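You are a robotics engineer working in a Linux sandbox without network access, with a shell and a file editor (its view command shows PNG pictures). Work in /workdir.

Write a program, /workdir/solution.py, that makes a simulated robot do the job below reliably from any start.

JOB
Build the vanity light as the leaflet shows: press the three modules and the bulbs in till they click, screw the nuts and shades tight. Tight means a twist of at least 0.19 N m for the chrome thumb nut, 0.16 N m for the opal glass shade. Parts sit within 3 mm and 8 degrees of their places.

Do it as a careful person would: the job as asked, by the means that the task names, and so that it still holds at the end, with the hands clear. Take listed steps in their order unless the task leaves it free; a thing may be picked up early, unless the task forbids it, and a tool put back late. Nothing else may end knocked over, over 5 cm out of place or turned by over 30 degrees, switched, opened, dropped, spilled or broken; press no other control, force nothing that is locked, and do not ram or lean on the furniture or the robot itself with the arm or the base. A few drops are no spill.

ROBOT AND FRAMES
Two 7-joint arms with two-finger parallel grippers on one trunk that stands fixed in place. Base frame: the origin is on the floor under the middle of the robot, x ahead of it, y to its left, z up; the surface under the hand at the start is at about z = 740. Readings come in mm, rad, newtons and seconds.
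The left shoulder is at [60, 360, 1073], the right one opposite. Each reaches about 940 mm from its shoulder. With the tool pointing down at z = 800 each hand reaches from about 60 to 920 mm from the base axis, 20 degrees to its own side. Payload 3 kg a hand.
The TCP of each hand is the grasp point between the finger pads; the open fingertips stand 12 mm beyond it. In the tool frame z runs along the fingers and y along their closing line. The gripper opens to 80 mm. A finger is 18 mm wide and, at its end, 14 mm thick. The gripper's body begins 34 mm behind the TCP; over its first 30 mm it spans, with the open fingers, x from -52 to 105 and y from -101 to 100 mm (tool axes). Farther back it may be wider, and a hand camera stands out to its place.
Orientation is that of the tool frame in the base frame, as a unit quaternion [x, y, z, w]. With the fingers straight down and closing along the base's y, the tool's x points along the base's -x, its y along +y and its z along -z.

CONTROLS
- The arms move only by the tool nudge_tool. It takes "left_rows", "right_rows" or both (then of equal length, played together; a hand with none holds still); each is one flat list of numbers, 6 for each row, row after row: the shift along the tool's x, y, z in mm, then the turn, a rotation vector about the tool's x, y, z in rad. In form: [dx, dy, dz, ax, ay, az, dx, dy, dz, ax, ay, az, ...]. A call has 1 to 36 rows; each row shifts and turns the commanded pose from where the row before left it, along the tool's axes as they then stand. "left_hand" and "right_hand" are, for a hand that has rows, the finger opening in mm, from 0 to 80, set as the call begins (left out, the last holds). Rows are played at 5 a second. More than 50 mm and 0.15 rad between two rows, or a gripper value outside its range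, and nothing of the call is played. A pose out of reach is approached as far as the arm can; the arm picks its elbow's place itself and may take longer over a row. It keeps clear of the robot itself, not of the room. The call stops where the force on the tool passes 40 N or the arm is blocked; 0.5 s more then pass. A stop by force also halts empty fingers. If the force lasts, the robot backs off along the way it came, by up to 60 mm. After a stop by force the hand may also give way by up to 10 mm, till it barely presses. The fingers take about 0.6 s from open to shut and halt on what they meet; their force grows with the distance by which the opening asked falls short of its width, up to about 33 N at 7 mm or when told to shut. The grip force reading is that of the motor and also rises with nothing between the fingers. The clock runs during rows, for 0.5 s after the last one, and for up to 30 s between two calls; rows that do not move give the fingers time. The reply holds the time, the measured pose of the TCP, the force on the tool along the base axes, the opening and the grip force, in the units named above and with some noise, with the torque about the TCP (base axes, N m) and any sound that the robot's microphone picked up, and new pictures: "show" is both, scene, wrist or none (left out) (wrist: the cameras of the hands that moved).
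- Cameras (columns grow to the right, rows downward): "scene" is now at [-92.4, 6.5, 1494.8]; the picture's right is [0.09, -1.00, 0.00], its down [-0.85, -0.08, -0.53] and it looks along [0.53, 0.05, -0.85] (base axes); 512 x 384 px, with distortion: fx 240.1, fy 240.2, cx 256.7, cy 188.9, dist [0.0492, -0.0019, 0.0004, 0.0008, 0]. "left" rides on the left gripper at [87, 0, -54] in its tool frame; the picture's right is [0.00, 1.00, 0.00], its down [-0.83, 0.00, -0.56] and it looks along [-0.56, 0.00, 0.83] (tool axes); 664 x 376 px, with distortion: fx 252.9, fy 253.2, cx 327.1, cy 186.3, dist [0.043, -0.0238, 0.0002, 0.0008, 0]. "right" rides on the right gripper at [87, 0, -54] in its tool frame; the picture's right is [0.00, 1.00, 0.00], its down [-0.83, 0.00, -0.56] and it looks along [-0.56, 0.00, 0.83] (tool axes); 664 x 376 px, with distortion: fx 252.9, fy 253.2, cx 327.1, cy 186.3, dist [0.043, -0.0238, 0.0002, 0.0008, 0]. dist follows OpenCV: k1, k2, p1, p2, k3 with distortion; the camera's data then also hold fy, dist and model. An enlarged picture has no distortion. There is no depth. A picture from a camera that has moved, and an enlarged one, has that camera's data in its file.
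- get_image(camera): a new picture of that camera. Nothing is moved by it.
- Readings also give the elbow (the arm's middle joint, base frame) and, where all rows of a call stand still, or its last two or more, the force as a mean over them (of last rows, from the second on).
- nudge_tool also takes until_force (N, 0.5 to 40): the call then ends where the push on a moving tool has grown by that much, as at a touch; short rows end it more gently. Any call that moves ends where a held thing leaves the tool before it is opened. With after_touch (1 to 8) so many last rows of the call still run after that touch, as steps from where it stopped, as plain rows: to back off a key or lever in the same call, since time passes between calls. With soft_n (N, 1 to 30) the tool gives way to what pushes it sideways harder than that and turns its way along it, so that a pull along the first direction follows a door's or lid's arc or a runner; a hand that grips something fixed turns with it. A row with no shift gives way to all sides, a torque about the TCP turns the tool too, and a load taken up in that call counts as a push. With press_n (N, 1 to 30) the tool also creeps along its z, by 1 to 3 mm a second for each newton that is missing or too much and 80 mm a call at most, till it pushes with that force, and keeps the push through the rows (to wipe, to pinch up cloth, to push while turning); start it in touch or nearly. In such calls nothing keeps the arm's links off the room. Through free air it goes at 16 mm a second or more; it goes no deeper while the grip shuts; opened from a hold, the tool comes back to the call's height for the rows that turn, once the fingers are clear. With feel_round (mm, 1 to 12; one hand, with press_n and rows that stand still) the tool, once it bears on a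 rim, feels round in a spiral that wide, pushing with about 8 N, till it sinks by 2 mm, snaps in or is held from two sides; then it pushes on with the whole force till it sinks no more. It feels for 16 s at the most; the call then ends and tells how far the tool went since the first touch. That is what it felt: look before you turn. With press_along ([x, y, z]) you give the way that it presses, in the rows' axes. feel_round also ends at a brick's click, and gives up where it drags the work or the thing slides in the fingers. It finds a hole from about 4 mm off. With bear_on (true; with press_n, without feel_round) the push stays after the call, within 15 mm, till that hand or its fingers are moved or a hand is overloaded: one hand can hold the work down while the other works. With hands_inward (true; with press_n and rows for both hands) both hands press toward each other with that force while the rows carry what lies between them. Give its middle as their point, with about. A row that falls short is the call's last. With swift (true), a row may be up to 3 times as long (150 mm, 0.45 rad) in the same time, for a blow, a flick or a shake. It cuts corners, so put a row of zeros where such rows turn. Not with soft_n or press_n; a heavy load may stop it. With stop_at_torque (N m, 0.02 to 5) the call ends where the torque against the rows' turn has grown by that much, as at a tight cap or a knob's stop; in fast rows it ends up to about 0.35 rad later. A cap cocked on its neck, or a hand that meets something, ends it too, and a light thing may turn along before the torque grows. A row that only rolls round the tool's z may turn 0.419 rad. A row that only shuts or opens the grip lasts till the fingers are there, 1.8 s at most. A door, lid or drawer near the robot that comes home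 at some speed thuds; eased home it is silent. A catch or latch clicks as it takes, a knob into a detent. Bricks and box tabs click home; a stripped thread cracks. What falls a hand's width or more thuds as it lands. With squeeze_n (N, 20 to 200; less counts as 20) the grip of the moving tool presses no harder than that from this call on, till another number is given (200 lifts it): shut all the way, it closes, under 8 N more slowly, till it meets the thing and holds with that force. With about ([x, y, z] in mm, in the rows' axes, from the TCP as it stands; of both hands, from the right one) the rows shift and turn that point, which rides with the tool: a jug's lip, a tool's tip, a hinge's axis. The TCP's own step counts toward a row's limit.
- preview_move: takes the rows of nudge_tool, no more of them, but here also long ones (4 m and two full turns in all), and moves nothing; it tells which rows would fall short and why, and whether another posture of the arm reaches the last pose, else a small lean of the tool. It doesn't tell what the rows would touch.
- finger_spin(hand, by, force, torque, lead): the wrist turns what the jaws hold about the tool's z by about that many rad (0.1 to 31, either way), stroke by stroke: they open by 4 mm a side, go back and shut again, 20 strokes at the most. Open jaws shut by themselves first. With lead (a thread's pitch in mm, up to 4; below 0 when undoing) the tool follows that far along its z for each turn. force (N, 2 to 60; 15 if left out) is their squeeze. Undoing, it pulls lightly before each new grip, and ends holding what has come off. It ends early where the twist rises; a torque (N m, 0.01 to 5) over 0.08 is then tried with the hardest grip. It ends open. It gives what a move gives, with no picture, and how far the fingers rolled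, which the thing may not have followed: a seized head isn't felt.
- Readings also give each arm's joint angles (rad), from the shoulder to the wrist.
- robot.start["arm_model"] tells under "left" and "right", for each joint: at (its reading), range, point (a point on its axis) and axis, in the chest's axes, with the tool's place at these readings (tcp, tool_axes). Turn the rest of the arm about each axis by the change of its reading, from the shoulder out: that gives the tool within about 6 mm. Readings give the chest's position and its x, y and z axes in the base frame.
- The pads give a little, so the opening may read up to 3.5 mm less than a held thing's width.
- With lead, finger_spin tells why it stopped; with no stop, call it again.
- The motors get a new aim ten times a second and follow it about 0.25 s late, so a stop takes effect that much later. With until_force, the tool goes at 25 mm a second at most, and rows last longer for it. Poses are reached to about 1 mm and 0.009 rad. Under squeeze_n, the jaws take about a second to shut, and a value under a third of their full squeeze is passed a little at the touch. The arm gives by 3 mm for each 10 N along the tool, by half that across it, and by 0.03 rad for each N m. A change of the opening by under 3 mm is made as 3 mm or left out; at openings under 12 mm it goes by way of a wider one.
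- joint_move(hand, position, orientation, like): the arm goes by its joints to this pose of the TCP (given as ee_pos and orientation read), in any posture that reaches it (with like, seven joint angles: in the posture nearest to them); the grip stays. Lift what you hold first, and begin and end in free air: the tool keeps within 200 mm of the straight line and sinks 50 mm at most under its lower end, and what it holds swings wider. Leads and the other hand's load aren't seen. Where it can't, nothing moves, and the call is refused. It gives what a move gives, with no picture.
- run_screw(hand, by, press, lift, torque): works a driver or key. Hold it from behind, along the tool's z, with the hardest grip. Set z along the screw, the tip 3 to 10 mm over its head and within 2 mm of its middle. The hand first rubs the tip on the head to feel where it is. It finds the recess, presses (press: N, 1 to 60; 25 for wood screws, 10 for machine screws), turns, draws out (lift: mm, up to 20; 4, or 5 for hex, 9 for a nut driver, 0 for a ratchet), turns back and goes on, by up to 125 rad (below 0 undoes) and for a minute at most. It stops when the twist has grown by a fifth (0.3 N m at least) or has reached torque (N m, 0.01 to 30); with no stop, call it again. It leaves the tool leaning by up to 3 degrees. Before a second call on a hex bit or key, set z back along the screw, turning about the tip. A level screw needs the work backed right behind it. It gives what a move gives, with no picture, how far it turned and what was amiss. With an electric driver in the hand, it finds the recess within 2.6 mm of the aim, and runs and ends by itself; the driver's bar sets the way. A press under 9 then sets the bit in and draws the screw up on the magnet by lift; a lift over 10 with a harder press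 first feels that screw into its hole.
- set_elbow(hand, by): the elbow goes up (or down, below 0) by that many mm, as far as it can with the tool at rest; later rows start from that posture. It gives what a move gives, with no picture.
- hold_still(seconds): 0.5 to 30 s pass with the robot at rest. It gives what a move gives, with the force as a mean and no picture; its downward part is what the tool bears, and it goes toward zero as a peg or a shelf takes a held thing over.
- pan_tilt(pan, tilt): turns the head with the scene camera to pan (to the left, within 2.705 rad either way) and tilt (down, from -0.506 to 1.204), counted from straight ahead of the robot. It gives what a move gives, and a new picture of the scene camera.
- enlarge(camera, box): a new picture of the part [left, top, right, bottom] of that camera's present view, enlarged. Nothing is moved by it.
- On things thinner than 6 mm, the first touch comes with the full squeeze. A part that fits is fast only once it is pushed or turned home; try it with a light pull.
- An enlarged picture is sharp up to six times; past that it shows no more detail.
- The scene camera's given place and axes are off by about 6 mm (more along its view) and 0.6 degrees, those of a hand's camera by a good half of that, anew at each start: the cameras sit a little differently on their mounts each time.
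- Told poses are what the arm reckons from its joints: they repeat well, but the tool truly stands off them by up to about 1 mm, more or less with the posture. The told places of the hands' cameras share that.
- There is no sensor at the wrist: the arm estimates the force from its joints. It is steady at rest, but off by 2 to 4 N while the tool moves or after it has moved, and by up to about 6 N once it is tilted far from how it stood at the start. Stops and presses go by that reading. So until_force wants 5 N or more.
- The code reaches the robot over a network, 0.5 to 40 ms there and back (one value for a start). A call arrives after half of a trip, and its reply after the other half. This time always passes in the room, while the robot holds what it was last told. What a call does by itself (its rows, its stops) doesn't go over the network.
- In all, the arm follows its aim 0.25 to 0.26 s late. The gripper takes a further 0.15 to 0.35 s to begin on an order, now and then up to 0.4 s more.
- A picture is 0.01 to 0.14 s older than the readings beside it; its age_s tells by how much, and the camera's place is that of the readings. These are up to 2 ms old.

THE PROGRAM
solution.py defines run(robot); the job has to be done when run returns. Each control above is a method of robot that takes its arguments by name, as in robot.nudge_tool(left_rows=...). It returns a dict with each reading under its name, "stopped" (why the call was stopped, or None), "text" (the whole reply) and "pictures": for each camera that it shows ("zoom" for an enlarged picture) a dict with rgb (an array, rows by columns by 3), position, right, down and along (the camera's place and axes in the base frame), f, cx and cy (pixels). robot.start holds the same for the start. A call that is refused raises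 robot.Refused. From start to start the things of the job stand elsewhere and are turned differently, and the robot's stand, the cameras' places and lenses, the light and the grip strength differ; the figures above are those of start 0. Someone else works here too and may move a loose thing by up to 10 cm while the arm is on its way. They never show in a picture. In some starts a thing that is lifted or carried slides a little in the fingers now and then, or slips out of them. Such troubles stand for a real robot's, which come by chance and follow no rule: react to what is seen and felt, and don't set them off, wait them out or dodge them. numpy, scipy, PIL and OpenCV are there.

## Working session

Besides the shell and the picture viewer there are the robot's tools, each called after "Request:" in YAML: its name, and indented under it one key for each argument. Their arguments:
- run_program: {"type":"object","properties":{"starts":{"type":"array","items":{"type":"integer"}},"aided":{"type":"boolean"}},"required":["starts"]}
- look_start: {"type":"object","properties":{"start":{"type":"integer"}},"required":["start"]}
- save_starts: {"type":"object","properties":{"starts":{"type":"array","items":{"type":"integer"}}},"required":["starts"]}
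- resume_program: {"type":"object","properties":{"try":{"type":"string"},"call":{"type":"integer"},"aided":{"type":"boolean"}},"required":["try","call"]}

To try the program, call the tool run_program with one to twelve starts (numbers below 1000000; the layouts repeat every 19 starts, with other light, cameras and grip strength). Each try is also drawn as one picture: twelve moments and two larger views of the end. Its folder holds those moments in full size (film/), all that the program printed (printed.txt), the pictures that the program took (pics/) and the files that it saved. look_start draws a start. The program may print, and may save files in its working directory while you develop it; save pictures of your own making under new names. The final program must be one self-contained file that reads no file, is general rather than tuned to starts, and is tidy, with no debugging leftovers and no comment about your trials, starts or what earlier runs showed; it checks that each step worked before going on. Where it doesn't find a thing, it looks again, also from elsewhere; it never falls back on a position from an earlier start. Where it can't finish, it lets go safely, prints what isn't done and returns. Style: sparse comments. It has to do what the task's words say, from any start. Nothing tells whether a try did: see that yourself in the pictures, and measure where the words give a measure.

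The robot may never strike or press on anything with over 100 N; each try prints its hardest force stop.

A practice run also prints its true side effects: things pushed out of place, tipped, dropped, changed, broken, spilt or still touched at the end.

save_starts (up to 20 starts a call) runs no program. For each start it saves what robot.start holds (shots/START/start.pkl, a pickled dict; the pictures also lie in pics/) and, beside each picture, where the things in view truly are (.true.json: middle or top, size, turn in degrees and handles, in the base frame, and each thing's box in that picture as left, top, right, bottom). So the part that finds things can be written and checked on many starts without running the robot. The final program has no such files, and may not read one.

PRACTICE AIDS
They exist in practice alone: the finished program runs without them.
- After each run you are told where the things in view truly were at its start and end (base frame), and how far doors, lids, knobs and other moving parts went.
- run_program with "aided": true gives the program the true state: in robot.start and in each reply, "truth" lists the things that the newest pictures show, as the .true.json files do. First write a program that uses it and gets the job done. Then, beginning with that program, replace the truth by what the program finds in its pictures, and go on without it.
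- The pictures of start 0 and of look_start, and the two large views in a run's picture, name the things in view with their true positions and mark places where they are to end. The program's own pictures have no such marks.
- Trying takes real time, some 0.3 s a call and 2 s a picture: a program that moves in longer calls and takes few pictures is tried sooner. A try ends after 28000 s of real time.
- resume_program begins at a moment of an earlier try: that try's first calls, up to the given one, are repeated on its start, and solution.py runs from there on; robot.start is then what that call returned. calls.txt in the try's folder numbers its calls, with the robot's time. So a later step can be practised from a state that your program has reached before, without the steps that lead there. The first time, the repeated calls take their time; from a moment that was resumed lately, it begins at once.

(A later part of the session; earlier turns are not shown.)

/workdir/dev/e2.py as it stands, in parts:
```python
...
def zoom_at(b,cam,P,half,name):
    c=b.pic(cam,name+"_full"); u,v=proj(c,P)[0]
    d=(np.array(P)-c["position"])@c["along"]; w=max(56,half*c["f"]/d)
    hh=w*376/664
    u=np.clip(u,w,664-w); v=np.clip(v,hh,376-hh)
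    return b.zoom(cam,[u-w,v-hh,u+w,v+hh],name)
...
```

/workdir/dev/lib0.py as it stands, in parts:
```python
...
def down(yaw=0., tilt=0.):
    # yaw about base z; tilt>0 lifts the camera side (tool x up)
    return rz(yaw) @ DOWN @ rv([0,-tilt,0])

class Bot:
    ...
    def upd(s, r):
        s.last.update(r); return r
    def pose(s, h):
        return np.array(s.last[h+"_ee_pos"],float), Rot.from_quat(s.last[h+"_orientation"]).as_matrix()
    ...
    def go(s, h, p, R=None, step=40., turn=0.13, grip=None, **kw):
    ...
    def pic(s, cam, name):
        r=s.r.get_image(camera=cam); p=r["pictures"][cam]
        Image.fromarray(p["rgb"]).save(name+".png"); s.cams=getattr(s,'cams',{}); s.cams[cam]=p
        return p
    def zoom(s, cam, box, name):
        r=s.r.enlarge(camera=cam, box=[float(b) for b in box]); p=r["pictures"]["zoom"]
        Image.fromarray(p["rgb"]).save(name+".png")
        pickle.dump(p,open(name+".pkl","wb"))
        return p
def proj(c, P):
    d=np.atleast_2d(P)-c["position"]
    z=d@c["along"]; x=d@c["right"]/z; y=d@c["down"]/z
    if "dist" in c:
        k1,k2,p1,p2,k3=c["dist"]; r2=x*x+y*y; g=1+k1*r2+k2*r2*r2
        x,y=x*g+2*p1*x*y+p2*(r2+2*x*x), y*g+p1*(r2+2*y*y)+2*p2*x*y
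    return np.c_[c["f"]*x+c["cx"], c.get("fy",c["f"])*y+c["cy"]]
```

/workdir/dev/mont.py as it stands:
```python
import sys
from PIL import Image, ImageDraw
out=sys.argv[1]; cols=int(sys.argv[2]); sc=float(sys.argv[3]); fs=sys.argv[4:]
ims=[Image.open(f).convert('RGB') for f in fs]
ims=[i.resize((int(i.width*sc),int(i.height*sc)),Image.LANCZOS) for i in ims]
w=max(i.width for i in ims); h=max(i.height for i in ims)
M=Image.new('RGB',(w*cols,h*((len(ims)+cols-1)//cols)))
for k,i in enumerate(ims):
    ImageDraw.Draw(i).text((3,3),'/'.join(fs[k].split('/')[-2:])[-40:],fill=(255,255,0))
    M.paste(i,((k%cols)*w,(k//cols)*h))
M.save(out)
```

View /tmp/m.png

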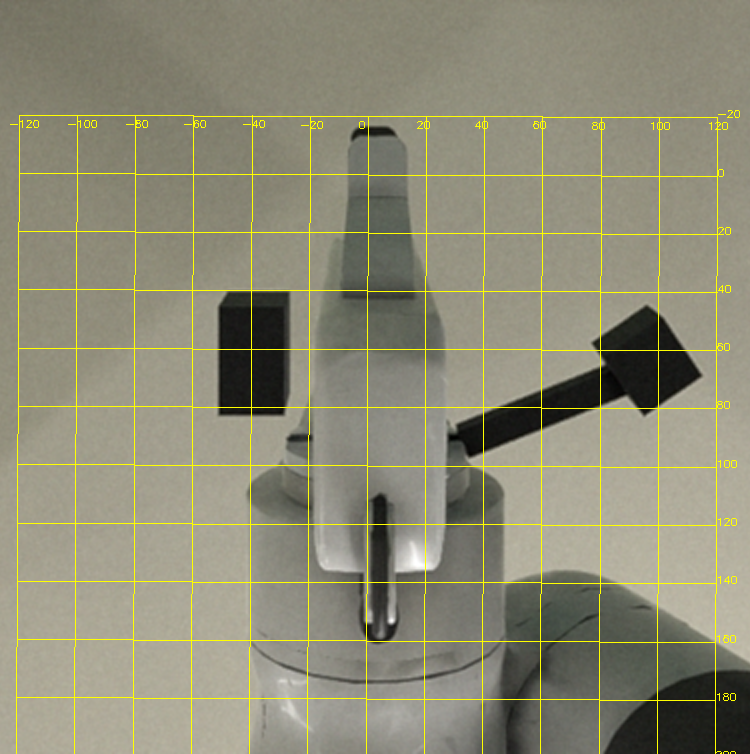

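View /tmp/m2.png

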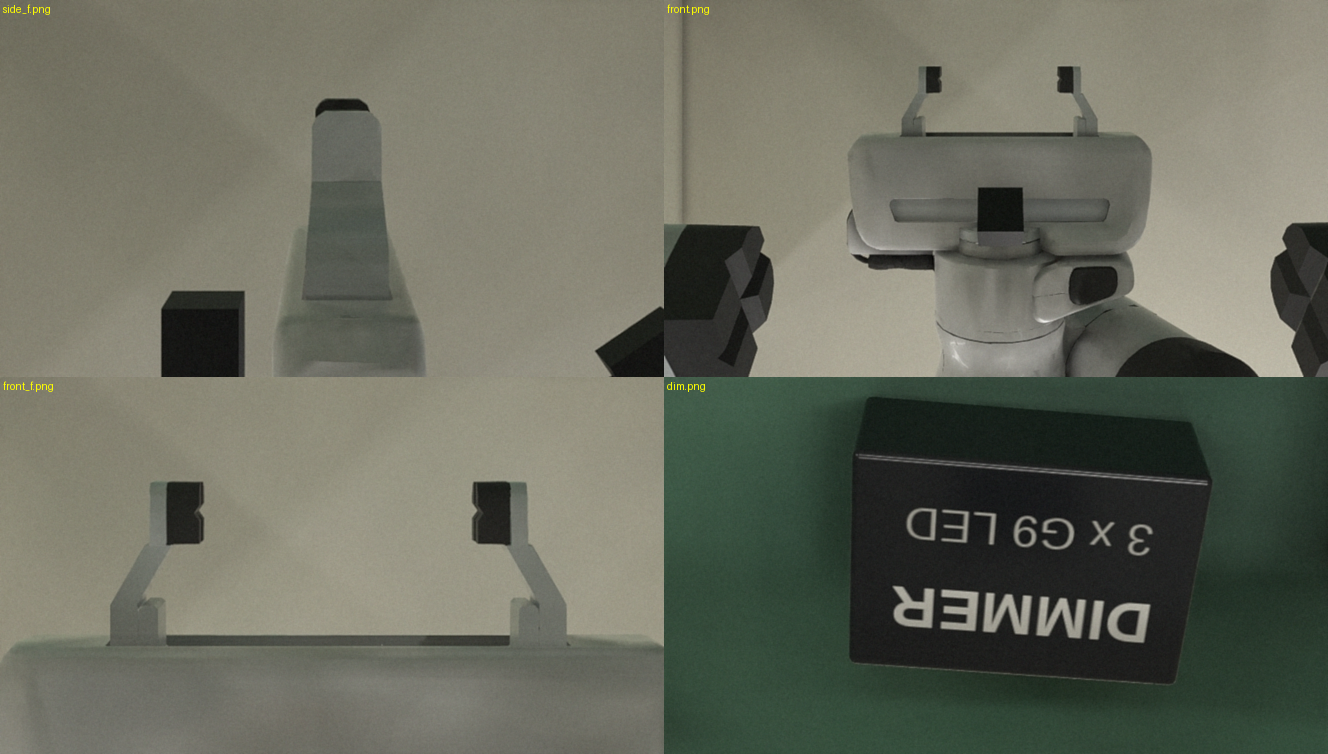

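View /tmp/m3.png

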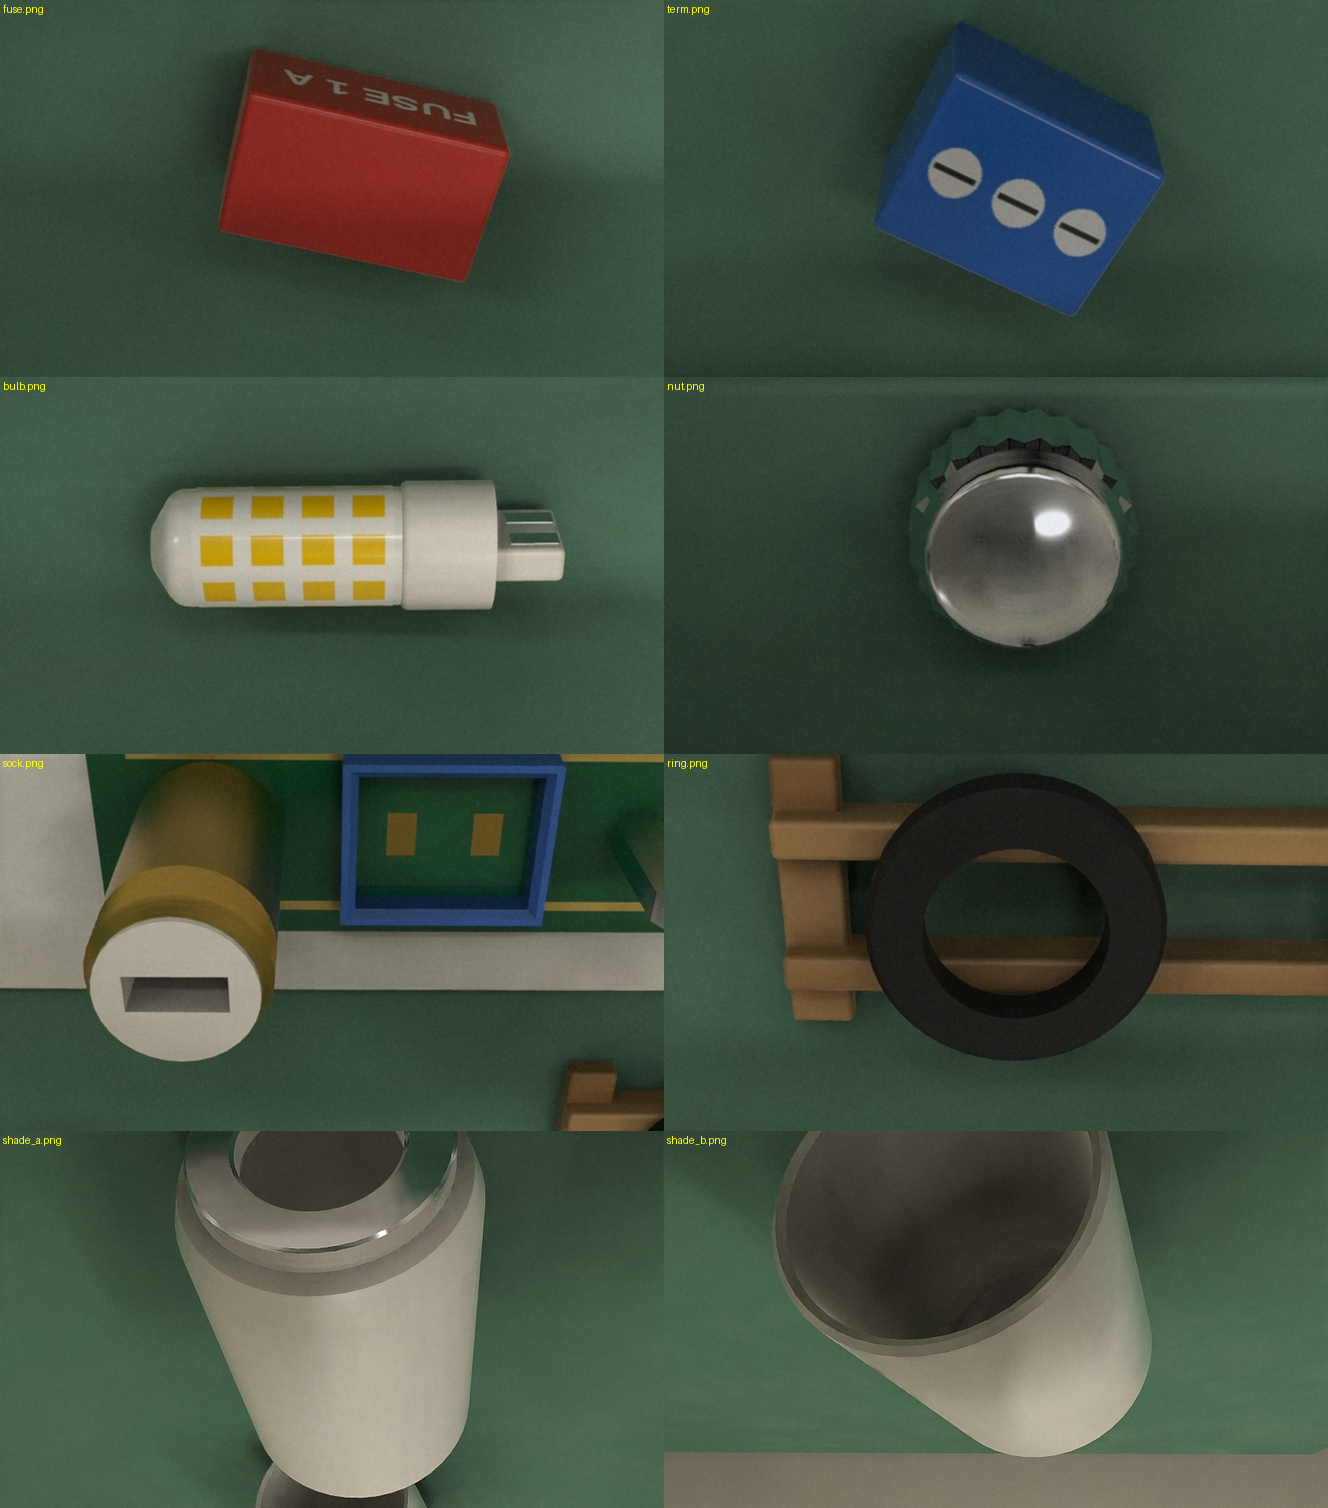

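```bash
cd /workdir; python3 - <<'EOF'
import pickle, numpy as np, cv2
ims=[]
for s in range(19):
    d=pickle.load(open(f'shots/{s}/start.pkl','rb'))
    c=d['pictures']['scene']
    import sys; sys.path.insert(0,'dev')
    from lib0 import proj
    # top-down rectified
    X,Y=np.meshgrid(np.arange(1100,150,-4.),np.arange(800,-800,-4.),indexing='ij')
    P=np.c_[X.ravel(),Y.ravel(),np.full(X.size,745)]
    uv=proj(c,P).astype(np.float32).reshape(*X.shape,2)
    im=cv2.remap(c['rgb'],uv[...,0],uv[...,1],cv2.INTER_CUBIC)
    cv2.putText(im,str(s),(5,20),0,0.6,(255,255,0),2)
    ims.append(im)
    print(s,d['left_ee_pos'],d['right_ee_pos'],d['head pan, tilt'],np.round(c['position']),c['f'],d['pictures']['left']['f'],d['pictures']['right']['f'],d['chest position'],d['left_orientation'],d['right_orientation'])
ims.append(ims[0]*0)
M=np.vstack([np.hstack(ims[i*4:i*4+4]) for i in range(5)])
cv2.imwrite('/tmp/m.png',M[:,:,::-1])
EOF
```

```text
0 [581.5, 305.9, 1053.4] [495.4, -191.9, 1077.1] [0.091, 1.014] [ -92.    6. 1495.] 240.1 252.9 252.9 [0.0, 0.0, 1072.9] [0.0, 1.0, 0.0, 0.0] [0.0, 1.0, 0.0, 0.0]
1 [627.1, 201.8, 1012.9] [580.7, -253.5, 1034.0] [-0.059, 0.904] [ -85.   -5. 1503.] 198.6 252.9 252.9 [-0.1, -0.0, 1072.9] [0.001, 1.0, 0.0, 0.0] [0.001, 1.0, 0.0, 0.0]
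2 [609.8, 320.9, 1000.8] [590.9, -137.0, 1021.4] [0.051, 0.819] [ -80.    4. 1510.] 185.9 252.9 252.9 [-0.0, 0.0, 1073.2] [0.0, 1.0, 0.0, 0.0] [0.0, 1.0, 0.0, 0.0]
3 [617.8, 300.3, 994.8] [561.3, -202.4, 991.5] [-0.031, 0.874] [ -83.   -2. 1506.] 201.1 252.9 252.9 [-0.1, -0.0, 1073.0] [-0.001, 1.0, 0.0, 0.001] [0.0, 1.0, -0.001, 0.0]
4 [481.5, 60.6, 1025.6] [465.1, -335.1, 1005.1] [-0.183, 0.92] [ -87.  -14. 1502.] 209.8 252.9 252.9 [0.0, -0.1, 1073.0] [0.0, 1.0, 0.0, 0.0] [0.0, 1.0, 0.0, 0.0]
5 [528.0, 211.9, 993.5] [615.8, -282.0, 1005.2] [-0.009, 0.881] [-8.400e+01 -1.000e+00  1.505e+03] 208.3 252.9 252.9 [-0.2, 0.1, 1072.9] [0.0, 1.0, 0.0, 0.0] [0.0, 1.0, 0.0, 0.0]
6 [481.4, 63.5, 1036.4] [468.4, -315.9, 1003.5] [-0.028, 0.913] [ -86.   -2. 1502.] 208.0 252.9 252.9 [-0.2, -0.1, 1072.9] [0.0, 1.0, 0.0, 0.001] [-0.001, 1.0, -0.001, 0.0]
7 [545.5, 247.2, 1008.6] [553.9, -169.4, 1082.5] [0.042, 0.942] [ -87.    3. 1500.] 204.5 252.9 252.9 [-0.1, -0.0, 1073.1] [0.0, 1.0, 0.0, -0.001] [0.0, 1.0, 0.0, 0.0]
8 [552.2, 269.3, 1078.4] [652.9, -156.9, 1032.2] [0.065, 0.831] [ -81.    5. 1509.] 256.8 252.9 252.9 [0.1, 0.1, 1073.1] [0.0, 1.0, -0.001, 0.002] [0.0, 1.0, 0.0, 0.0]
9 [592.6, 320.8, 1002.1] [606.7, -242.2, 1008.0] [0.08, 0.845] [ -82.    7. 1508.] 235.7 252.9 252.9 [-0.1, -0.2, 1073.0] [0.0, 1.0, 0.0, 0.0] [0.001, 1.0, 0.0, 0.0]
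10 [515.2, 244.7, 1000.0] [561.6, -212.1, 1090.3] [0.023, 0.826] [ -81.    2. 1510.] 253.7 252.9 252.9 [-0.0, 0.2, 1073.1] [0.0, 1.0, 0.0, 0.0] [0.0, 1.0, 0.0, 0.0]
11 [527.6, 118.0, 1083.4] [441.4, -305.3, 1047.2] [-0.045, 0.824] [ -81.   -4. 1510.] 256.4 252.9 252.9 [0.0, -0.1, 1073.1] [0.0, 1.0, 0.0, 0.0] [0.001, 1.0, 0.001, 0.0]
12 [512.4, 361.9, 1052.3] [592.8, -171.6, 1004.9] [0.03, 0.892] [ -84.    2. 1504.] 209.9 252.9 252.9 [0.1, -0.2, 1073.0] [0.0, 1.0, 0.0, 0.0] [0.001, 1.0, 0.0, 0.0]
13 [468.6, 305.8, 1022.0] [606.8, -214.0, 1008.1] [0.023, 0.911] [ -86.    2. 1502.] 265.6 252.9 252.9 [-0.0, 0.0, 1072.9] [0.0, 1.0, 0.0, 0.0] [-0.001, 1.0, 0.0, -0.001]
14 [665.5, 198.0, 1008.5] [631.2, -279.0, 1052.9] [-0.012, 0.895] [-8.400e+01 -1.000e+00  1.504e+03] 249.3 252.9 252.9 [0.0, -0.0, 1072.9] [0.0, 1.0, 0.0, 0.0] [0.0, 1.0, 0.0, 0.0]
15 [640.6, 229.7, 1038.8] [551.9, -302.4, 996.1] [0.012, 0.878] [-8.400e+01  1.000e+00  1.505e+03] 234.3 252.9 252.9 [0.0, -0.1, 1072.9] [0.0, 1.0, 0.0, 0.0] [0.0, 1.0, 0.0, 0.0]
16 [566.3, 260.6, 1062.8] [602.5, -205.0, 1009.4] [0.002, 0.887] [ -84.    0. 1504.] 189.8 252.9 252.9 [-0.1, 0.1, 1072.9] [-0.001, 1.0, 0.0, 0.0] [0.001, 1.0, 0.001, 0.0]
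17 [478.4, 206.1, 1009.8] [684.0, -136.3, 1018.0] [-0.03, 0.892] [ -84.   -2. 1504.] 201.3 252.9 252.9 [-0.1, 0.2, 1073.1] [0.0, 1.0, 0.0, 0.0] [0.0, 1.0, 0.0, 0.0]
18 [581.3, 346.5, 1015.6] [607.3, -211.3, 1075.9] [0.065, 0.852] [ -82.    5. 1507.] 201.0 252.9 252.9 [0.2, -0.0, 1073.1] [0.0, 1.0, 0.0, 0.0] [-0.001, 1.0, 0.0, 0.0]
```

View /tmp/m.png

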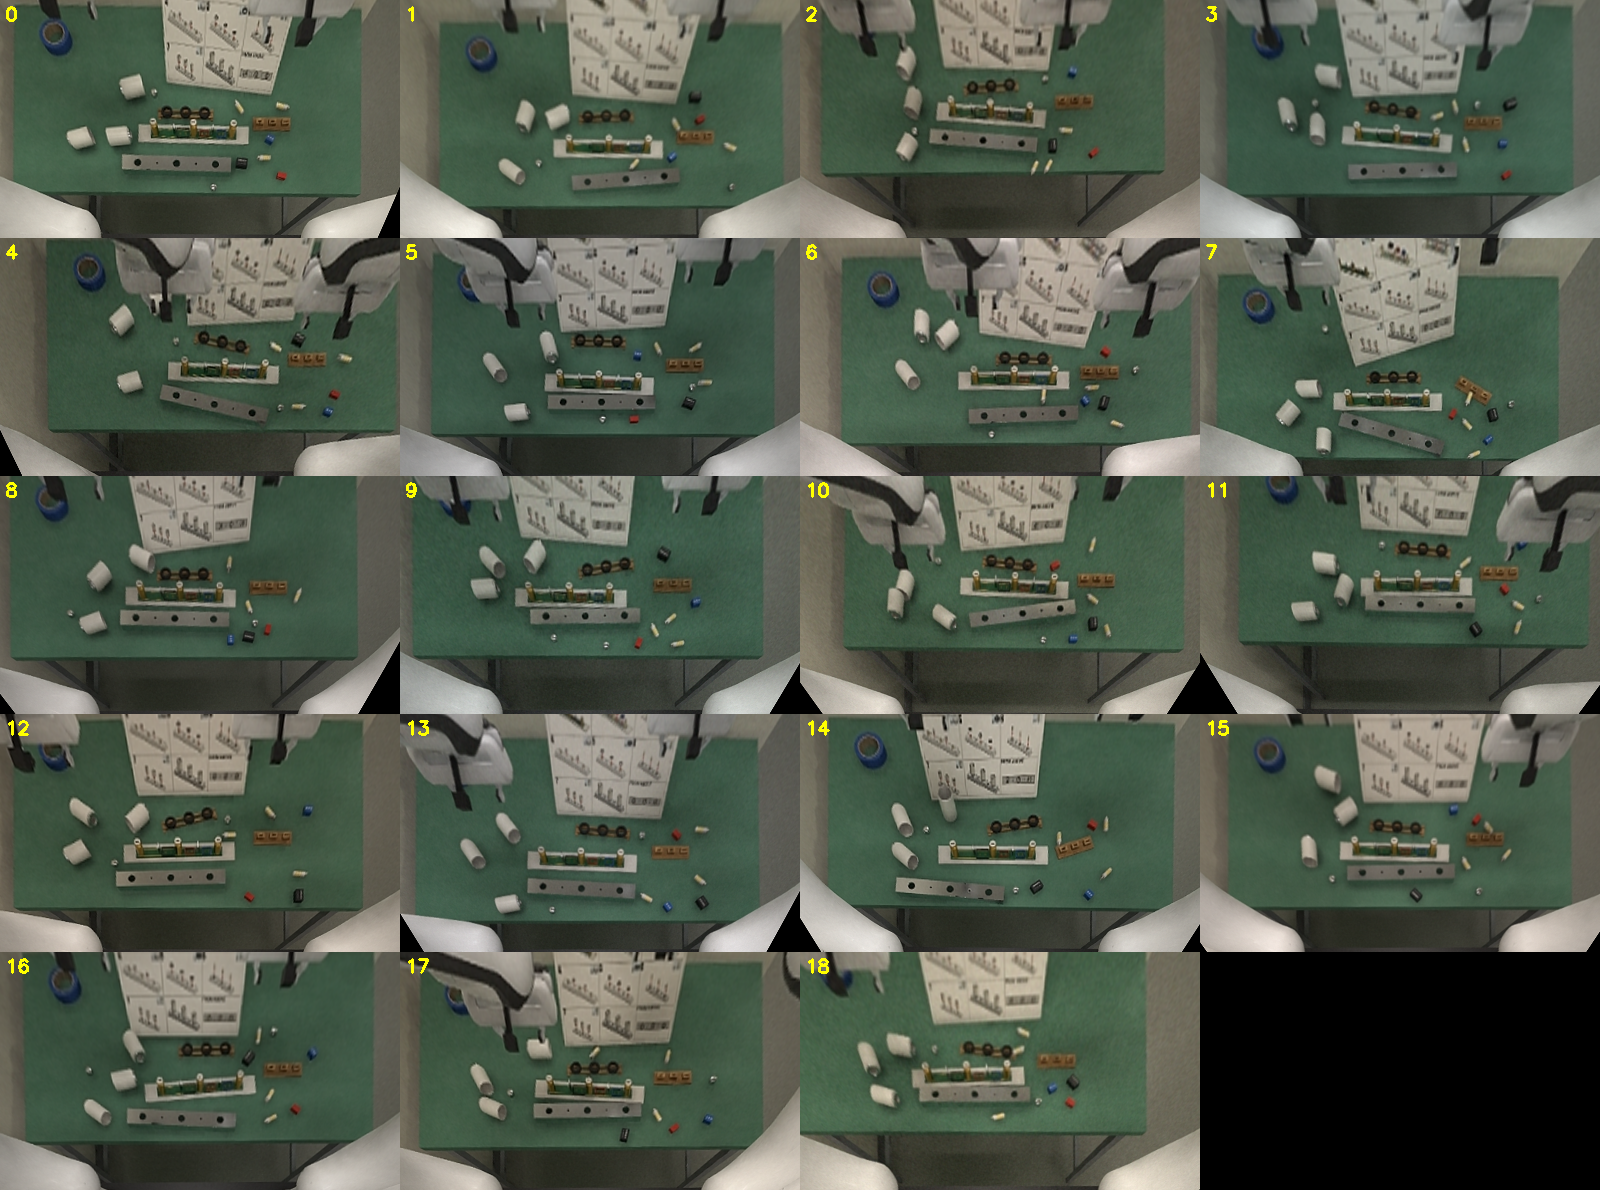

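```bash
cd /workdir/dev; cat > e3.py <<'EOF'
def run(robot):
    b=Bot(robot)
    b.go("left",[450,400,1000],down())
    b.go("right",[540,-50,950],down())
    def n(rows,tag,**kw):
        r=b.upd(robot.nudge_tool(right_rows=[float(x) for x in rows],**kw))
        print(tag,r["t"],r["right_ee_pos"],r["right_orientation"],r["right_force"],r["right_ft_torque"],r["right_finger_gap"],r["right_grip_force"])
    for i in range(3): n([0]*6,"zero")
    for i in range(8): n([0.3,0,0,0,0,0],"x+.3")
    for i in range(8): n([-0.3,0,0,0,0,0],"x-.3")
    for i in range(6): n([0,0.3,0,0,0,0],"y+.3")
    for i in range(6): n([0,-0.3,0,0,0,0],"y-.3")
    for i in range(2):
        n([0,0,30,0,0,0],"z+30"); n([0,0,-30,0,0,0],"z-30")
    for i in range(2):
        n([30,0,0,0,0,0],"x+30"); n([-30,0,0,0,0,0],"x-30")
    n([0]*60,"zero10")
    for i in range(5): n([0,0,0,0,0.003,0],"ry")
    for i in range(5): n([0,0,0,0,-0.003,0],"-ry")
    r=robot.hold_still(seconds=2); print(r["right_ee_pos"])
    data=[]
    def shot(h,box,name):
        p=b.zoom(h,box,name); p["pose"]=b.pose(h); p["gap"]=b.last[h+"_finger_gap"]; p["q"]=b.last[h+"_joint angles"]; pickle.dump(p,open(name+".pkl","wb"))
    T=np.array([560,26,797.])
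    for h in ("right","left"):
        k=0
        for yaw,tilt,d in [(0,0,130),(0,-30,130),(0,20,130),(0,0,220),(60,0,130),(120,0,130),(120,-30,130),(-60,0,130),(-120,0,130),(-90,-30,130),(0,0,70)]:
            R=down(math.radians(yaw),math.radians(tilt))
            al=R@np.array([-0.563,0,0.8266])
            p=T-al*(d+90)-R@np.array([87,0,-54.])
            if tilt==20: p[2]+=20
            b.go(h,p,R,turn=0.15)
            b.upd(robot.hold_still(seconds=0.5))
            shot(h,[166,90,498,278],"%s_%02d"%(h,k)); k+=1
        b.go(h,[400,-150 if h=="right" else 150,950],down())
        b.go(h,[600,-480 if h=="right" else 620,830],down())
        for g in (80,60,40,20,0):
            b.upd(robot.nudge_tool(**{h+"_rows":[0.]*30,h+"_hand":g}))
            shot(h,[160,195,494,376],"%s_f%02d"%(h,g))
            if g==20: shot(h,[271,250,383,330],"%s_fz%02d"%(h,g))
            print(g,b.last[h+"_finger_gap"],b.last[h+"_grip_force"])
        b.go(h,[500,-400 if h=="right" else 400,1000],down(),grip=80)
EOF
cat lib0.py e3.py > ../solution.py
```

```text
(no output)
```

Request:
run_program:
  starts: [0]

```text
start 0: the program ran to its end; ended at 145 s after 147 calls; force stops 0; side effects: none; picture: runs/006_start0/film.png
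truly, at the start (base frame, mm): lamp base middle [560.0, 26.0, 768.0], turned -91.0 degrees; chrome cover middle [426.0, 91.0, 755.0], turned -91.0 degrees; black seal ring middle [641.0, 132.0, 753.0], turned -91.0 degrees; black seal ring middle [640.0, 58.0, 753.0], turned -91.0 degrees; black seal ring middle [638.0, -16.0, 753.0], turned -91.0 degrees; black dimmer module middle [442.0, -165.0, 750.0], turned -95.0 degrees; red fuse carrier middle [394.0, -324.0, 748.0], turned -104.0 degrees; blue terminal block middle [538.0, -276.0, 749.0], turned 62.0 degrees; chrome thumb nut middle [347.0, -54.0, 748.0], turned 173.0 degrees; chrome thumb nut middle [720.0, 184.0, 748.0], turned 110.0 degrees; capsule bulb middle [466.0, -254.0, 748.0], turned -89.0 degrees; capsule bulb middle [670.0, -326.0, 748.0], turned 73.0 degrees; capsule bulb middle [665.0, -155.0, 748.0], turned -144.0 degrees; opal glass shade middle [719.0, 265.0, 767.0], turned 107.0 degrees; opal glass shade middle [521.0, 462.0, 767.0], turned 107.0 degrees; opal glass shade middle [531.0, 311.0, 767.0], turned -83.0 degrees
truly, at the end (base frame, mm): lamp base middle [560.0, 26.0, 768.0], turned -91.0 degrees; chrome cover middle [426.0, 91.0, 755.0], turned -91.0 degrees; black seal ring middle [641.0, 132.0, 753.0], turned -91.0 degrees; black seal ring middle [640.0, 58.0, 753.0], turned -91.0 degrees; black seal ring middle [638.0, -16.0, 753.0], turned -91.0 degrees; black dimmer module middle [442.0, -165.0, 750.0], turned -95.0 degrees; red fuse carrier middle [394.0, -324.0, 748.0], turned -104.0 degrees; blue terminal block middle [538.0, -276.0, 749.0], turned 62.0 degrees; chrome thumb nut middle [347.0, -54.0, 748.0], turned 173.0 degrees; chrome thumb nut middle [720.0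, 184.0, 748.0], turned 110.0 degrees; capsule bulb middle [466.0, -254.0, 748.0], turned -89.0 degrees; capsule bulb middle [670.0, -326.0, 748.0], turned 73.0 degrees; capsule bulb middle [665.0, -155.0, 748.0], turned -144.0 degrees; opal glass shade middle [719.0, 265.0, 767.0], turned 107.0 degrees; opal glass shade middle [521.0, 462.0, 767.0], turned 107.0 degrees; opal glass shade middle [531.0, 311.0, 767.0], turned -83.0 degrees
541.6  57.9 924.9] err [ 0.1  0.5 -0.4] [0.001  0.0017 0.    ] F [1.0, 0.2, -0.2] gap 80.0 None t 67.3
go right [578.4  57.9 924.9] err [-2.8  0.7  0.7] [-0.001   0.0017 -0.0467] F [1.1, 0.1, -0.1] gap 80.0 None t 70.9
go right [560.   -6.  926.2] err [0.7 0.  0.2] [-0.0003  0.0017 -0.0045] F [-0.5, -0.4, -0.5] gap 80.0 None t 73.5
go right [556.9  26.  875.3] err [-1.   0.4 -1.2] [ 0.004  0.004 -0.01 ] F [0.8, 0.9, -0.2] gap 80.0 None t 77.4
go right [ 400 -150  950] err [ 0.4 -0.1 -1.3] [-0.006 -0.004 -0.006] F [-0.1, 0.9, -0.4] gap 80.0 None t 80.5
go right [ 600 -480  830] err [-2.8 -1.5  1.2] [0.    0.006 0.   ] F [1.3, 0.7, -0.5] gap 80.0 None t 83.2
80 80.0 0.1
60 60.1 0.1
40 40.0 0.1
20 20.1 0.1
0 0.0 26.0
go right [ 500 -400 1000] err [-0.3 -0.8 -1. ] [ 0.006 -0.002 -0.006] F [1.5, -0.2, -0.1] gap 80.0 None t 94.3
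go left [523.1  26.  924.9] err [ 1.2 -0.8  0.1] [-0.004  0.    -0.002] F [-0.7, -0.5, 0.3] gap 80.0 None t 96.8
go left [592.   26.  926.2] err [0.3 0.  1.1] [0.0039 0.0003 0.001 ] F [-1.2, -0.3, 2.1] gap 80.0 None t 99.3
go left [481.6  26.  924.5] err [-0.7 -0.2 -0.7] [ 0.     -0.0049  0.    ] F [0.1, 0.8, 0.4] gap 80.0 None t 102.2
go left [472.5  26.  999.2] err [ 0.7  0.6 -0.1] [ 0.002 -0.002 -0.002] F [-1.6, 0.1, -0.9] gap 80.0 None t 104.6
go left [541.6  -5.9 924.9] err [0.5 0.4 0.6] [-0.0065  0.0032 -0.0045] F [-0.7, 0.0, -1.5] gap 80.0 None t 107.6
go left [578.4  -5.9 924.9] err [-7.4 -0.4 -0.1] [-0.0015  0.0055  0.2054] F [0.0, 0.9, -0.7] gap 80.0 None t 110.6
go left [544.   53.7 926.2] err [-0.7  0.2  0. ] [ 0.0064  0.0008 -0.0005] F [-0.6, -0.9, 0.9] gap 80.0 None t 113.0
go left [541.6  57.9 924.9] err [ 1.4 -4.   1.5] [-6.7960e-01  1.7000e-03  2.5552e+00] F [-1.0, -0.5, 0.3] gap 80.0 None t 115.8
go left [578.4  57.9 924.9] err [-34.8  -3.8   1.5] [-0.4834  0.2807  1.5437] F [-0.6, -0.4, 0.3] gap 80.0 None t 117.7
go left [560.   -6.  926.2] err [-16.4  60.1   0.2] [-1.0974 -0.1499  1.8294] F [-0.6, -0.4, 0.2] gap 80.0 None t 119.5
go left [556.9  26.  875.3] err [-0.   0.  -0.5] [ 0.004 -0.004  0.002] F [-1.5, -0.6, -0.7] gap 80.0 None t 124.8
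go left [400 150 950] err [1.  0.4 0.4] [ 0.    -0.004  0.   ] F [0.2, 0.0, -0.7] gap 80.0 None t 127.7
go left [600 620 830] err [-0.8 -1.7  1.6] [-0.004  0.006  0.004] F [-0.7, -0.1, 1.0] gap 80.0 None t 131.8
80 80.0 0.0
60 60.1 0.0
40 40.0 0.0
20 20.1 0.2
0 0.0 26.0
go left [ 500  400 1000] err [ 1.2 -0.4  0.8] [-0.004 -0.006 -0.002] F [-1.0, -0.6, 1.0] gap 80.0 None t 144.7
```

```bash
cd /workdir/runs/006_start0; head -64 printed.txt | cut -c1-110; python3 ../../dev/mont.py /tmp/m.png 2 1 right_00.png right_01.png right_05.png right_10.png right_f80.png right_f20.png right_f00.png right_fz20.png
```

```text
go left [ 450  400 1000] err [-0.6  0.  -0.2] [ 0.002 -0.004  0.   ] F [-1.4, 1.2, -0.8] gap 80.0 None t 1.5
go right [540 -50 950] err [-0.6 -1.   0.8] [0. 0. 0.] F [1.4, -0.5, 0.0] gap 80.0 None t 3.8
zero 5.2 [539.4, -49.9, 949.8] [0.0, 1.0, 0.0, 0.0] [1.1, 0.0, 0.0] [-0.02, 0.23, 0.01] 80.0 0.1
zero 6.0 [539.4, -49.9, 949.8] [0.0, 1.0, 0.0, 0.0] [1.1, -0.1, 0.0] [-0.02, 0.23, 0.01] 80.0 0.2
zero 6.7 [539.4, -49.9, 949.8] [0.0, 1.0, 0.0, 0.0] [1.2, 0.0, 0.0] [-0.03, 0.23, 0.01] 80.0 0.0
x+.3 7.4 [539.4, -49.9, 949.8] [0.0, 1.0, 0.0, 0.0] [1.1, 0.1, -0.2] [-0.04, 0.23, 0.0] 80.0 0.1
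x+.3 8.1 [539.4, -49.9, 949.8] [0.0, 1.0, 0.0, 0.0] [1.1, 0.0, -0.1] [-0.02, 0.23, 0.01] 80.0 0.0
x+.3 8.8 [539.4, -49.9, 949.8] [0.0, 1.0, 0.0, 0.0] [1.1, 0.1, -0.2] [-0.04, 0.23, 0.01] 80.0 0.1
x+.3 9.5 [538.4, -50.0, 949.9] [0.0, 1.0, 0.0, 0.0] [2.0, 0.4, -0.4] [-0.04, 0.31, 0.01] 80.0 0.1
x+.3 10.2 [538.5, -50.0, 950.0] [0.0, 1.0, 0.0, 0.0] [2.1, 0.5, -0.3] [-0.05, 0.32, 0.01] 80.0 0.0
x+.3 10.9 [538.5, -50.0, 950.0] [0.0, 1.0, 0.0, 0.0] [2.0, 0.3, -0.3] [-0.01, 0.3, 0.01] 80.0 0.0
x+.3 11.6 [538.5, -50.0, 950.0] [0.0, 1.0, 0.0, 0.0] [1.9, 0.6, -0.2] [-0.04, 0.31, 0.0] 80.0 0.1
x+.3 12.3 [537.1, -50.0, 950.2] [0.0, 1.0, 0.0, 0.0] [1.6, 1.0, 0.4] [-0.06, 0.24, 0.0] 80.0 0.1
x-.3 13.0 [537.2, -50.0, 950.2] [0.0, 1.0, 0.0, 0.0] [1.6, 1.0, 0.5] [-0.06, 0.25, 0.0] 80.0 0.0
x-.3 13.7 [538.6, -50.1, 949.9] [0.0, 1.0, 0.0, 0.0] [0.0, -0.3, -0.8] [0.08, 0.06, -0.01] 80.0 0.0
x-.3 14.4 [538.5, -50.1, 949.8] [0.0, 1.0, 0.0, 0.0] [0.1, -0.4, -0.7] [0.07, 0.06, -0.01] 80.0 0.1
x-.3 15.1 [538.5, -50.1, 949.9] [0.0, 1.0, 0.0, 0.0] [0.1, -0.5, -0.6] [0.08, 0.07, 0.0] 80.0 0.1
x-.3 15.8 [539.5, -49.8, 950.0] [0.0, 1.0, 0.0, 0.0] [0.2, -0.4, -0.3] [0.08, 0.1, -0.04] 80.0 0.1
x-.3 16.5 [539.0, -49.8, 950.0] [0.0, 1.0, 0.0, 0.0] [0.1, -0.4, -0.1] [0.07, 0.09, -0.06] 80.0 0.2
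x-.3 17.2 [539.0, -49.8, 950.1] [0.0, 1.0, 0.0, 0.0] [0.1, -0.2, -0.2] [0.05, 0.11, -0.05] 80.0 0.0
x-.3 17.9 [540.1, -49.7, 950.2] [0.0, 1.0, 0.0, 0.0] [0.0, -0.1, 0.2] [0.03, 0.05, -0.02] 80.0 0.0
y+.3 18.6 [540.0, -49.7, 950.1] [0.0, 1.0, 0.0, 0.0] [0.0, -0.2, 0.3] [0.03, 0.05, -0.03] 80.0 0.1
y+.3 19.4 [540.0, -49.7, 950.2] [0.0, 1.0, 0.0, 0.0] [0.0, -0.1, 0.3] [0.03, 0.05, -0.03] 80.0 0.0
y+.3 20.1 [540.1, -48.6, 950.3] [0.0, 1.0, 0.0, 0.0] [0.8, -0.4, 0.1] [0.06, 0.12, 0.01] 80.0 0.1
y+.3 20.8 [540.0, -48.7, 950.1] [0.0, 1.0, 0.0, 0.0] [0.7, -0.6, 0.0] [0.08, 0.12, 0.01] 80.0 0.0
y+.3 21.5 [540.0, -48.7, 950.2] [0.0, 1.0, 0.0, 0.0] [0.7, -0.5, 0.0] [0.06, 0.11, 0.0] 80.0 0.1
y+.3 22.2 [540.0, -48.7, 950.2] [0.0, 1.0, 0.0, 0.0] [0.7, -0.6, 0.0] [0.07, 0.11, 0.01] 80.0 0.0
y-.3 22.9 [540.0, -48.7, 950.2] [0.0, 1.0, 0.0, 0.0] [0.7, -0.4, 0.0] [0.06, 0.11, 0.01] 80.0 0.1
y-.3 23.6 [540.0, -48.7, 950.2] [0.0, 1.0, 0.0, 0.0] [0.8, -0.5, 0.0] [0.06, 0.12, 0.01] 80.0 0.1
y-.3 24.3 [540.0, -48.7, 950.2] [0.0, 1.0, 0.0, 0.0] [0.8, -0.5, 0.0] [0.07, 0.12, 0.01] 80.0 0.1
y-.3 25.0 [540.0, -49.7, 950.0] [0.0, 1.0, 0.0, 0.0] [0.3, -0.1, 0.9] [0.0, 0.07, 0.04] 80.0 0.1
y-.3 25.7 [540.0, -49.7, 950.1] [0.0, 1.0, 0.0, 0.0] [0.4, -0.1, 0.7] [0.0, 0.08, 0.03] 80.0 0.1
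y-.3 26.4 [540.0, -49.7, 950.1] [0.0, 1.0, 0.0, 0.0] [0.4, -0.1, 0.7] [0.01, 0.08, 0.03] 80.0 0.0
z+30 27.1 [540.2, -49.2, 920.6] [0.0, 1.0, 0.0, 0.0] [0.0, 0.6, -0.9] [0.02, 0.06, -0.05] 80.0 0.0
z-30 27.8 [540.0, -49.9, 950.4] [0.0, 1.0, 0.0, 0.0] [0.5, -0.9, -0.2] [-0.01, 0.08, -0.04] 80.0 0.0
z+30 28.5 [540.2, -49.8, 920.2] [0.0, 1.0, 0.0, -0.001] [1.1, 0.1, 0.6] [-0.1, 0.06, 0.02] 80.0 0.1
z-30 29.2 [540.1, -50.3, 950.4] [0.0, 1.0, 0.0, 0.0] [1.1, 1.1, 0.3] [-0.21, 0.07, 0.07] 80.0 0.1
x+30 29.9 [509.8, -50.4, 949.7] [0.0, 1.0, 0.0, 0.001] [1.6, -0.6, -0.8] [-0.02, 0.31, 0.0] 80.0 0.0
x-30 30.6 [540.3, -50.0, 950.8] [0.0, 1.0, 0.0, -0.001] [0.1, 0.2, 0.9] [-0.15, -0.02, -0.09] 80.0 0.0
x+30 31.4 [509.7, -50.5, 949.8] [0.0, 1.0, 0.0, 0.0] [2.4, 1.3, -0.4] [-0.16, 0.33, -0.07] 80.0 0.0
x-30 32.1 [539.9, -49.5, 950.4] [0.0, 1.0, 0.0, -0.001] [-0.7, 0.4, 0.5] [-0.22, -0.01, -0.03] 80.0 0.0
zero10 34.6 [539.7, -49.8, 949.9] [0.0, 1.0, 0.0, 0.0] [0.5, 0.2, -0.1] [-0.18, 0.12, -0.01] 80.0 0.0
ry 35.3 [539.7, -49.8, 949.9] [0.0, 1.0, 0.0, 0.0] [0.5, 0.3, -0.4] [-0.18, 0.12, -0.01] 80.0 0.2
ry 36.0 [539.7, -49.8, 949.9] [0.0, 1.0, 0.0, 0.0] [0.5, 0.3, -0.2] [-0.18, 0.11, -0.02] 80.0 0.1
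ry 36.7 [539.8, -49.8, 950.0] [0.0, 1.0, 0.0, -0.004] [0.5, 0.6, -0.9] [-0.21, 0.1, -0.01] 80.0 0.3
ry 37.4 [539.8, -49.8, 949.9] [0.0, 1.0, 0.0, -0.004] [0.5, 0.7, -0.9] [-0.23, 0.1, -0.02] 80.0 0.2
ry 38.1 [539.8, -49.7, 949.9] [0.0, 1.0, 0.0, -0.004] [0.5, 0.6, -0.9] [-0.22, 0.1, -0.01] 80.0 0.1
-ry 38.8 [539.8, -49.7, 949.9] [0.0, 1.0, 0.0, -0.004] [0.5, 0.6, -1.0] [-0.22, 0.1, -0.01] 80.0 0.1
-ry 39.5 [539.8, -49.7, 949.9] [0.0, 1.0, 0.0, -0.004] [0.5, 0.7, -0.9] [-0.23, 0.11, -0.01] 80.0 0.1
-ry 40.2 [539.8, -49.7, 949.9] [0.0, 1.0, 0.0, -0.004] [0.6, 0.6, -0.9] [-0.22, 0.11, -0.01] 80.0 0.2
-ry 40.9 [539.8, -49.7, 950.0] [0.0, 1.0, 0.0, 0.0] [0.4, 0.0, -1.1] [-0.14, 0.09, -0.04] 80.0 0.0
-ry 41.6 [539.8, -49.6, 950.1] [0.0, 1.0, 0.0, 0.0] [0.4, 0.0, -1.1] [-0.14, 0.1, -0.04] 80.0 0.1
[539.8, -49.6, 950.1]
go right [523.1  26.  924.9] err [-0.5 -0.7  0.6] [0.002 0.    0.002] F [1.8, -0.2, 0.3] gap 80.0 None t 45.2
go right [592.   26.  926.2] err [0.4 1.  0. ] [ 0.0014 -0.0016  0.0024] F [-0.2, 1.2, -0.2] gap 80.0 None t 4
go right [481.6  26.  924.5] err [-0.4 -0.2  0.5] [-0.0036 -0.0006  0.0027] F [0.7, 0.3, -0.3] gap 80.0 None t
go right [472.5  26.  999.2] err [-0.9 -0.8  0.3] [-0.006 -0.004 -0.006] F [0.0, 1.0, 0.1] gap 80.0 None t 52.
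go right [541.6  -5.9 924.9] err [0.1 0.5 0.1] [-0.0037  0.0025 -0.0045] F [0.4, 1.1, 0.7] gap 80.0 None t 56.
go right [578.4  -5.9 924.9] err [-0.   0.4  0.5] [ 0.0037  0.0025 -0.0044] F [0.5, -0.2, 0.4] gap 80.0 None t
go right [544.   53.7 926.2] err [ 0.2 -0.3 -0.3] [-0.0005  0.0038  0.0051] F [0.2, 1.1, 0.1] gap 80.0 None t 
go right [541.6  57.9 924.9] err [ 0.1  0.5 -0.4] [0.001  0.0017 0.    ] F [1.0, 0.2, -0.2] gap 80.0 None t 67
go right [578.4  57.9 924.9] err [-2.8  0.7  0.7] [-0.001   0.0017 -0.0467] F [1.1, 0.1, -0.1] gap 80.0 None t
go right [560.   -6.  926.2] err [0.7 0.  0.2] [-0.0003  0.0017 -0.0045] F [-0.5, -0.4, -0.5] gap 80.0 None t 
go right [556.9  26.  875.3] err [-1.   0.4 -1.2] [ 0.004  0.004 -0.01 ] F [0.8, 0.9, -0.2] gap 80.0 None t 77
```

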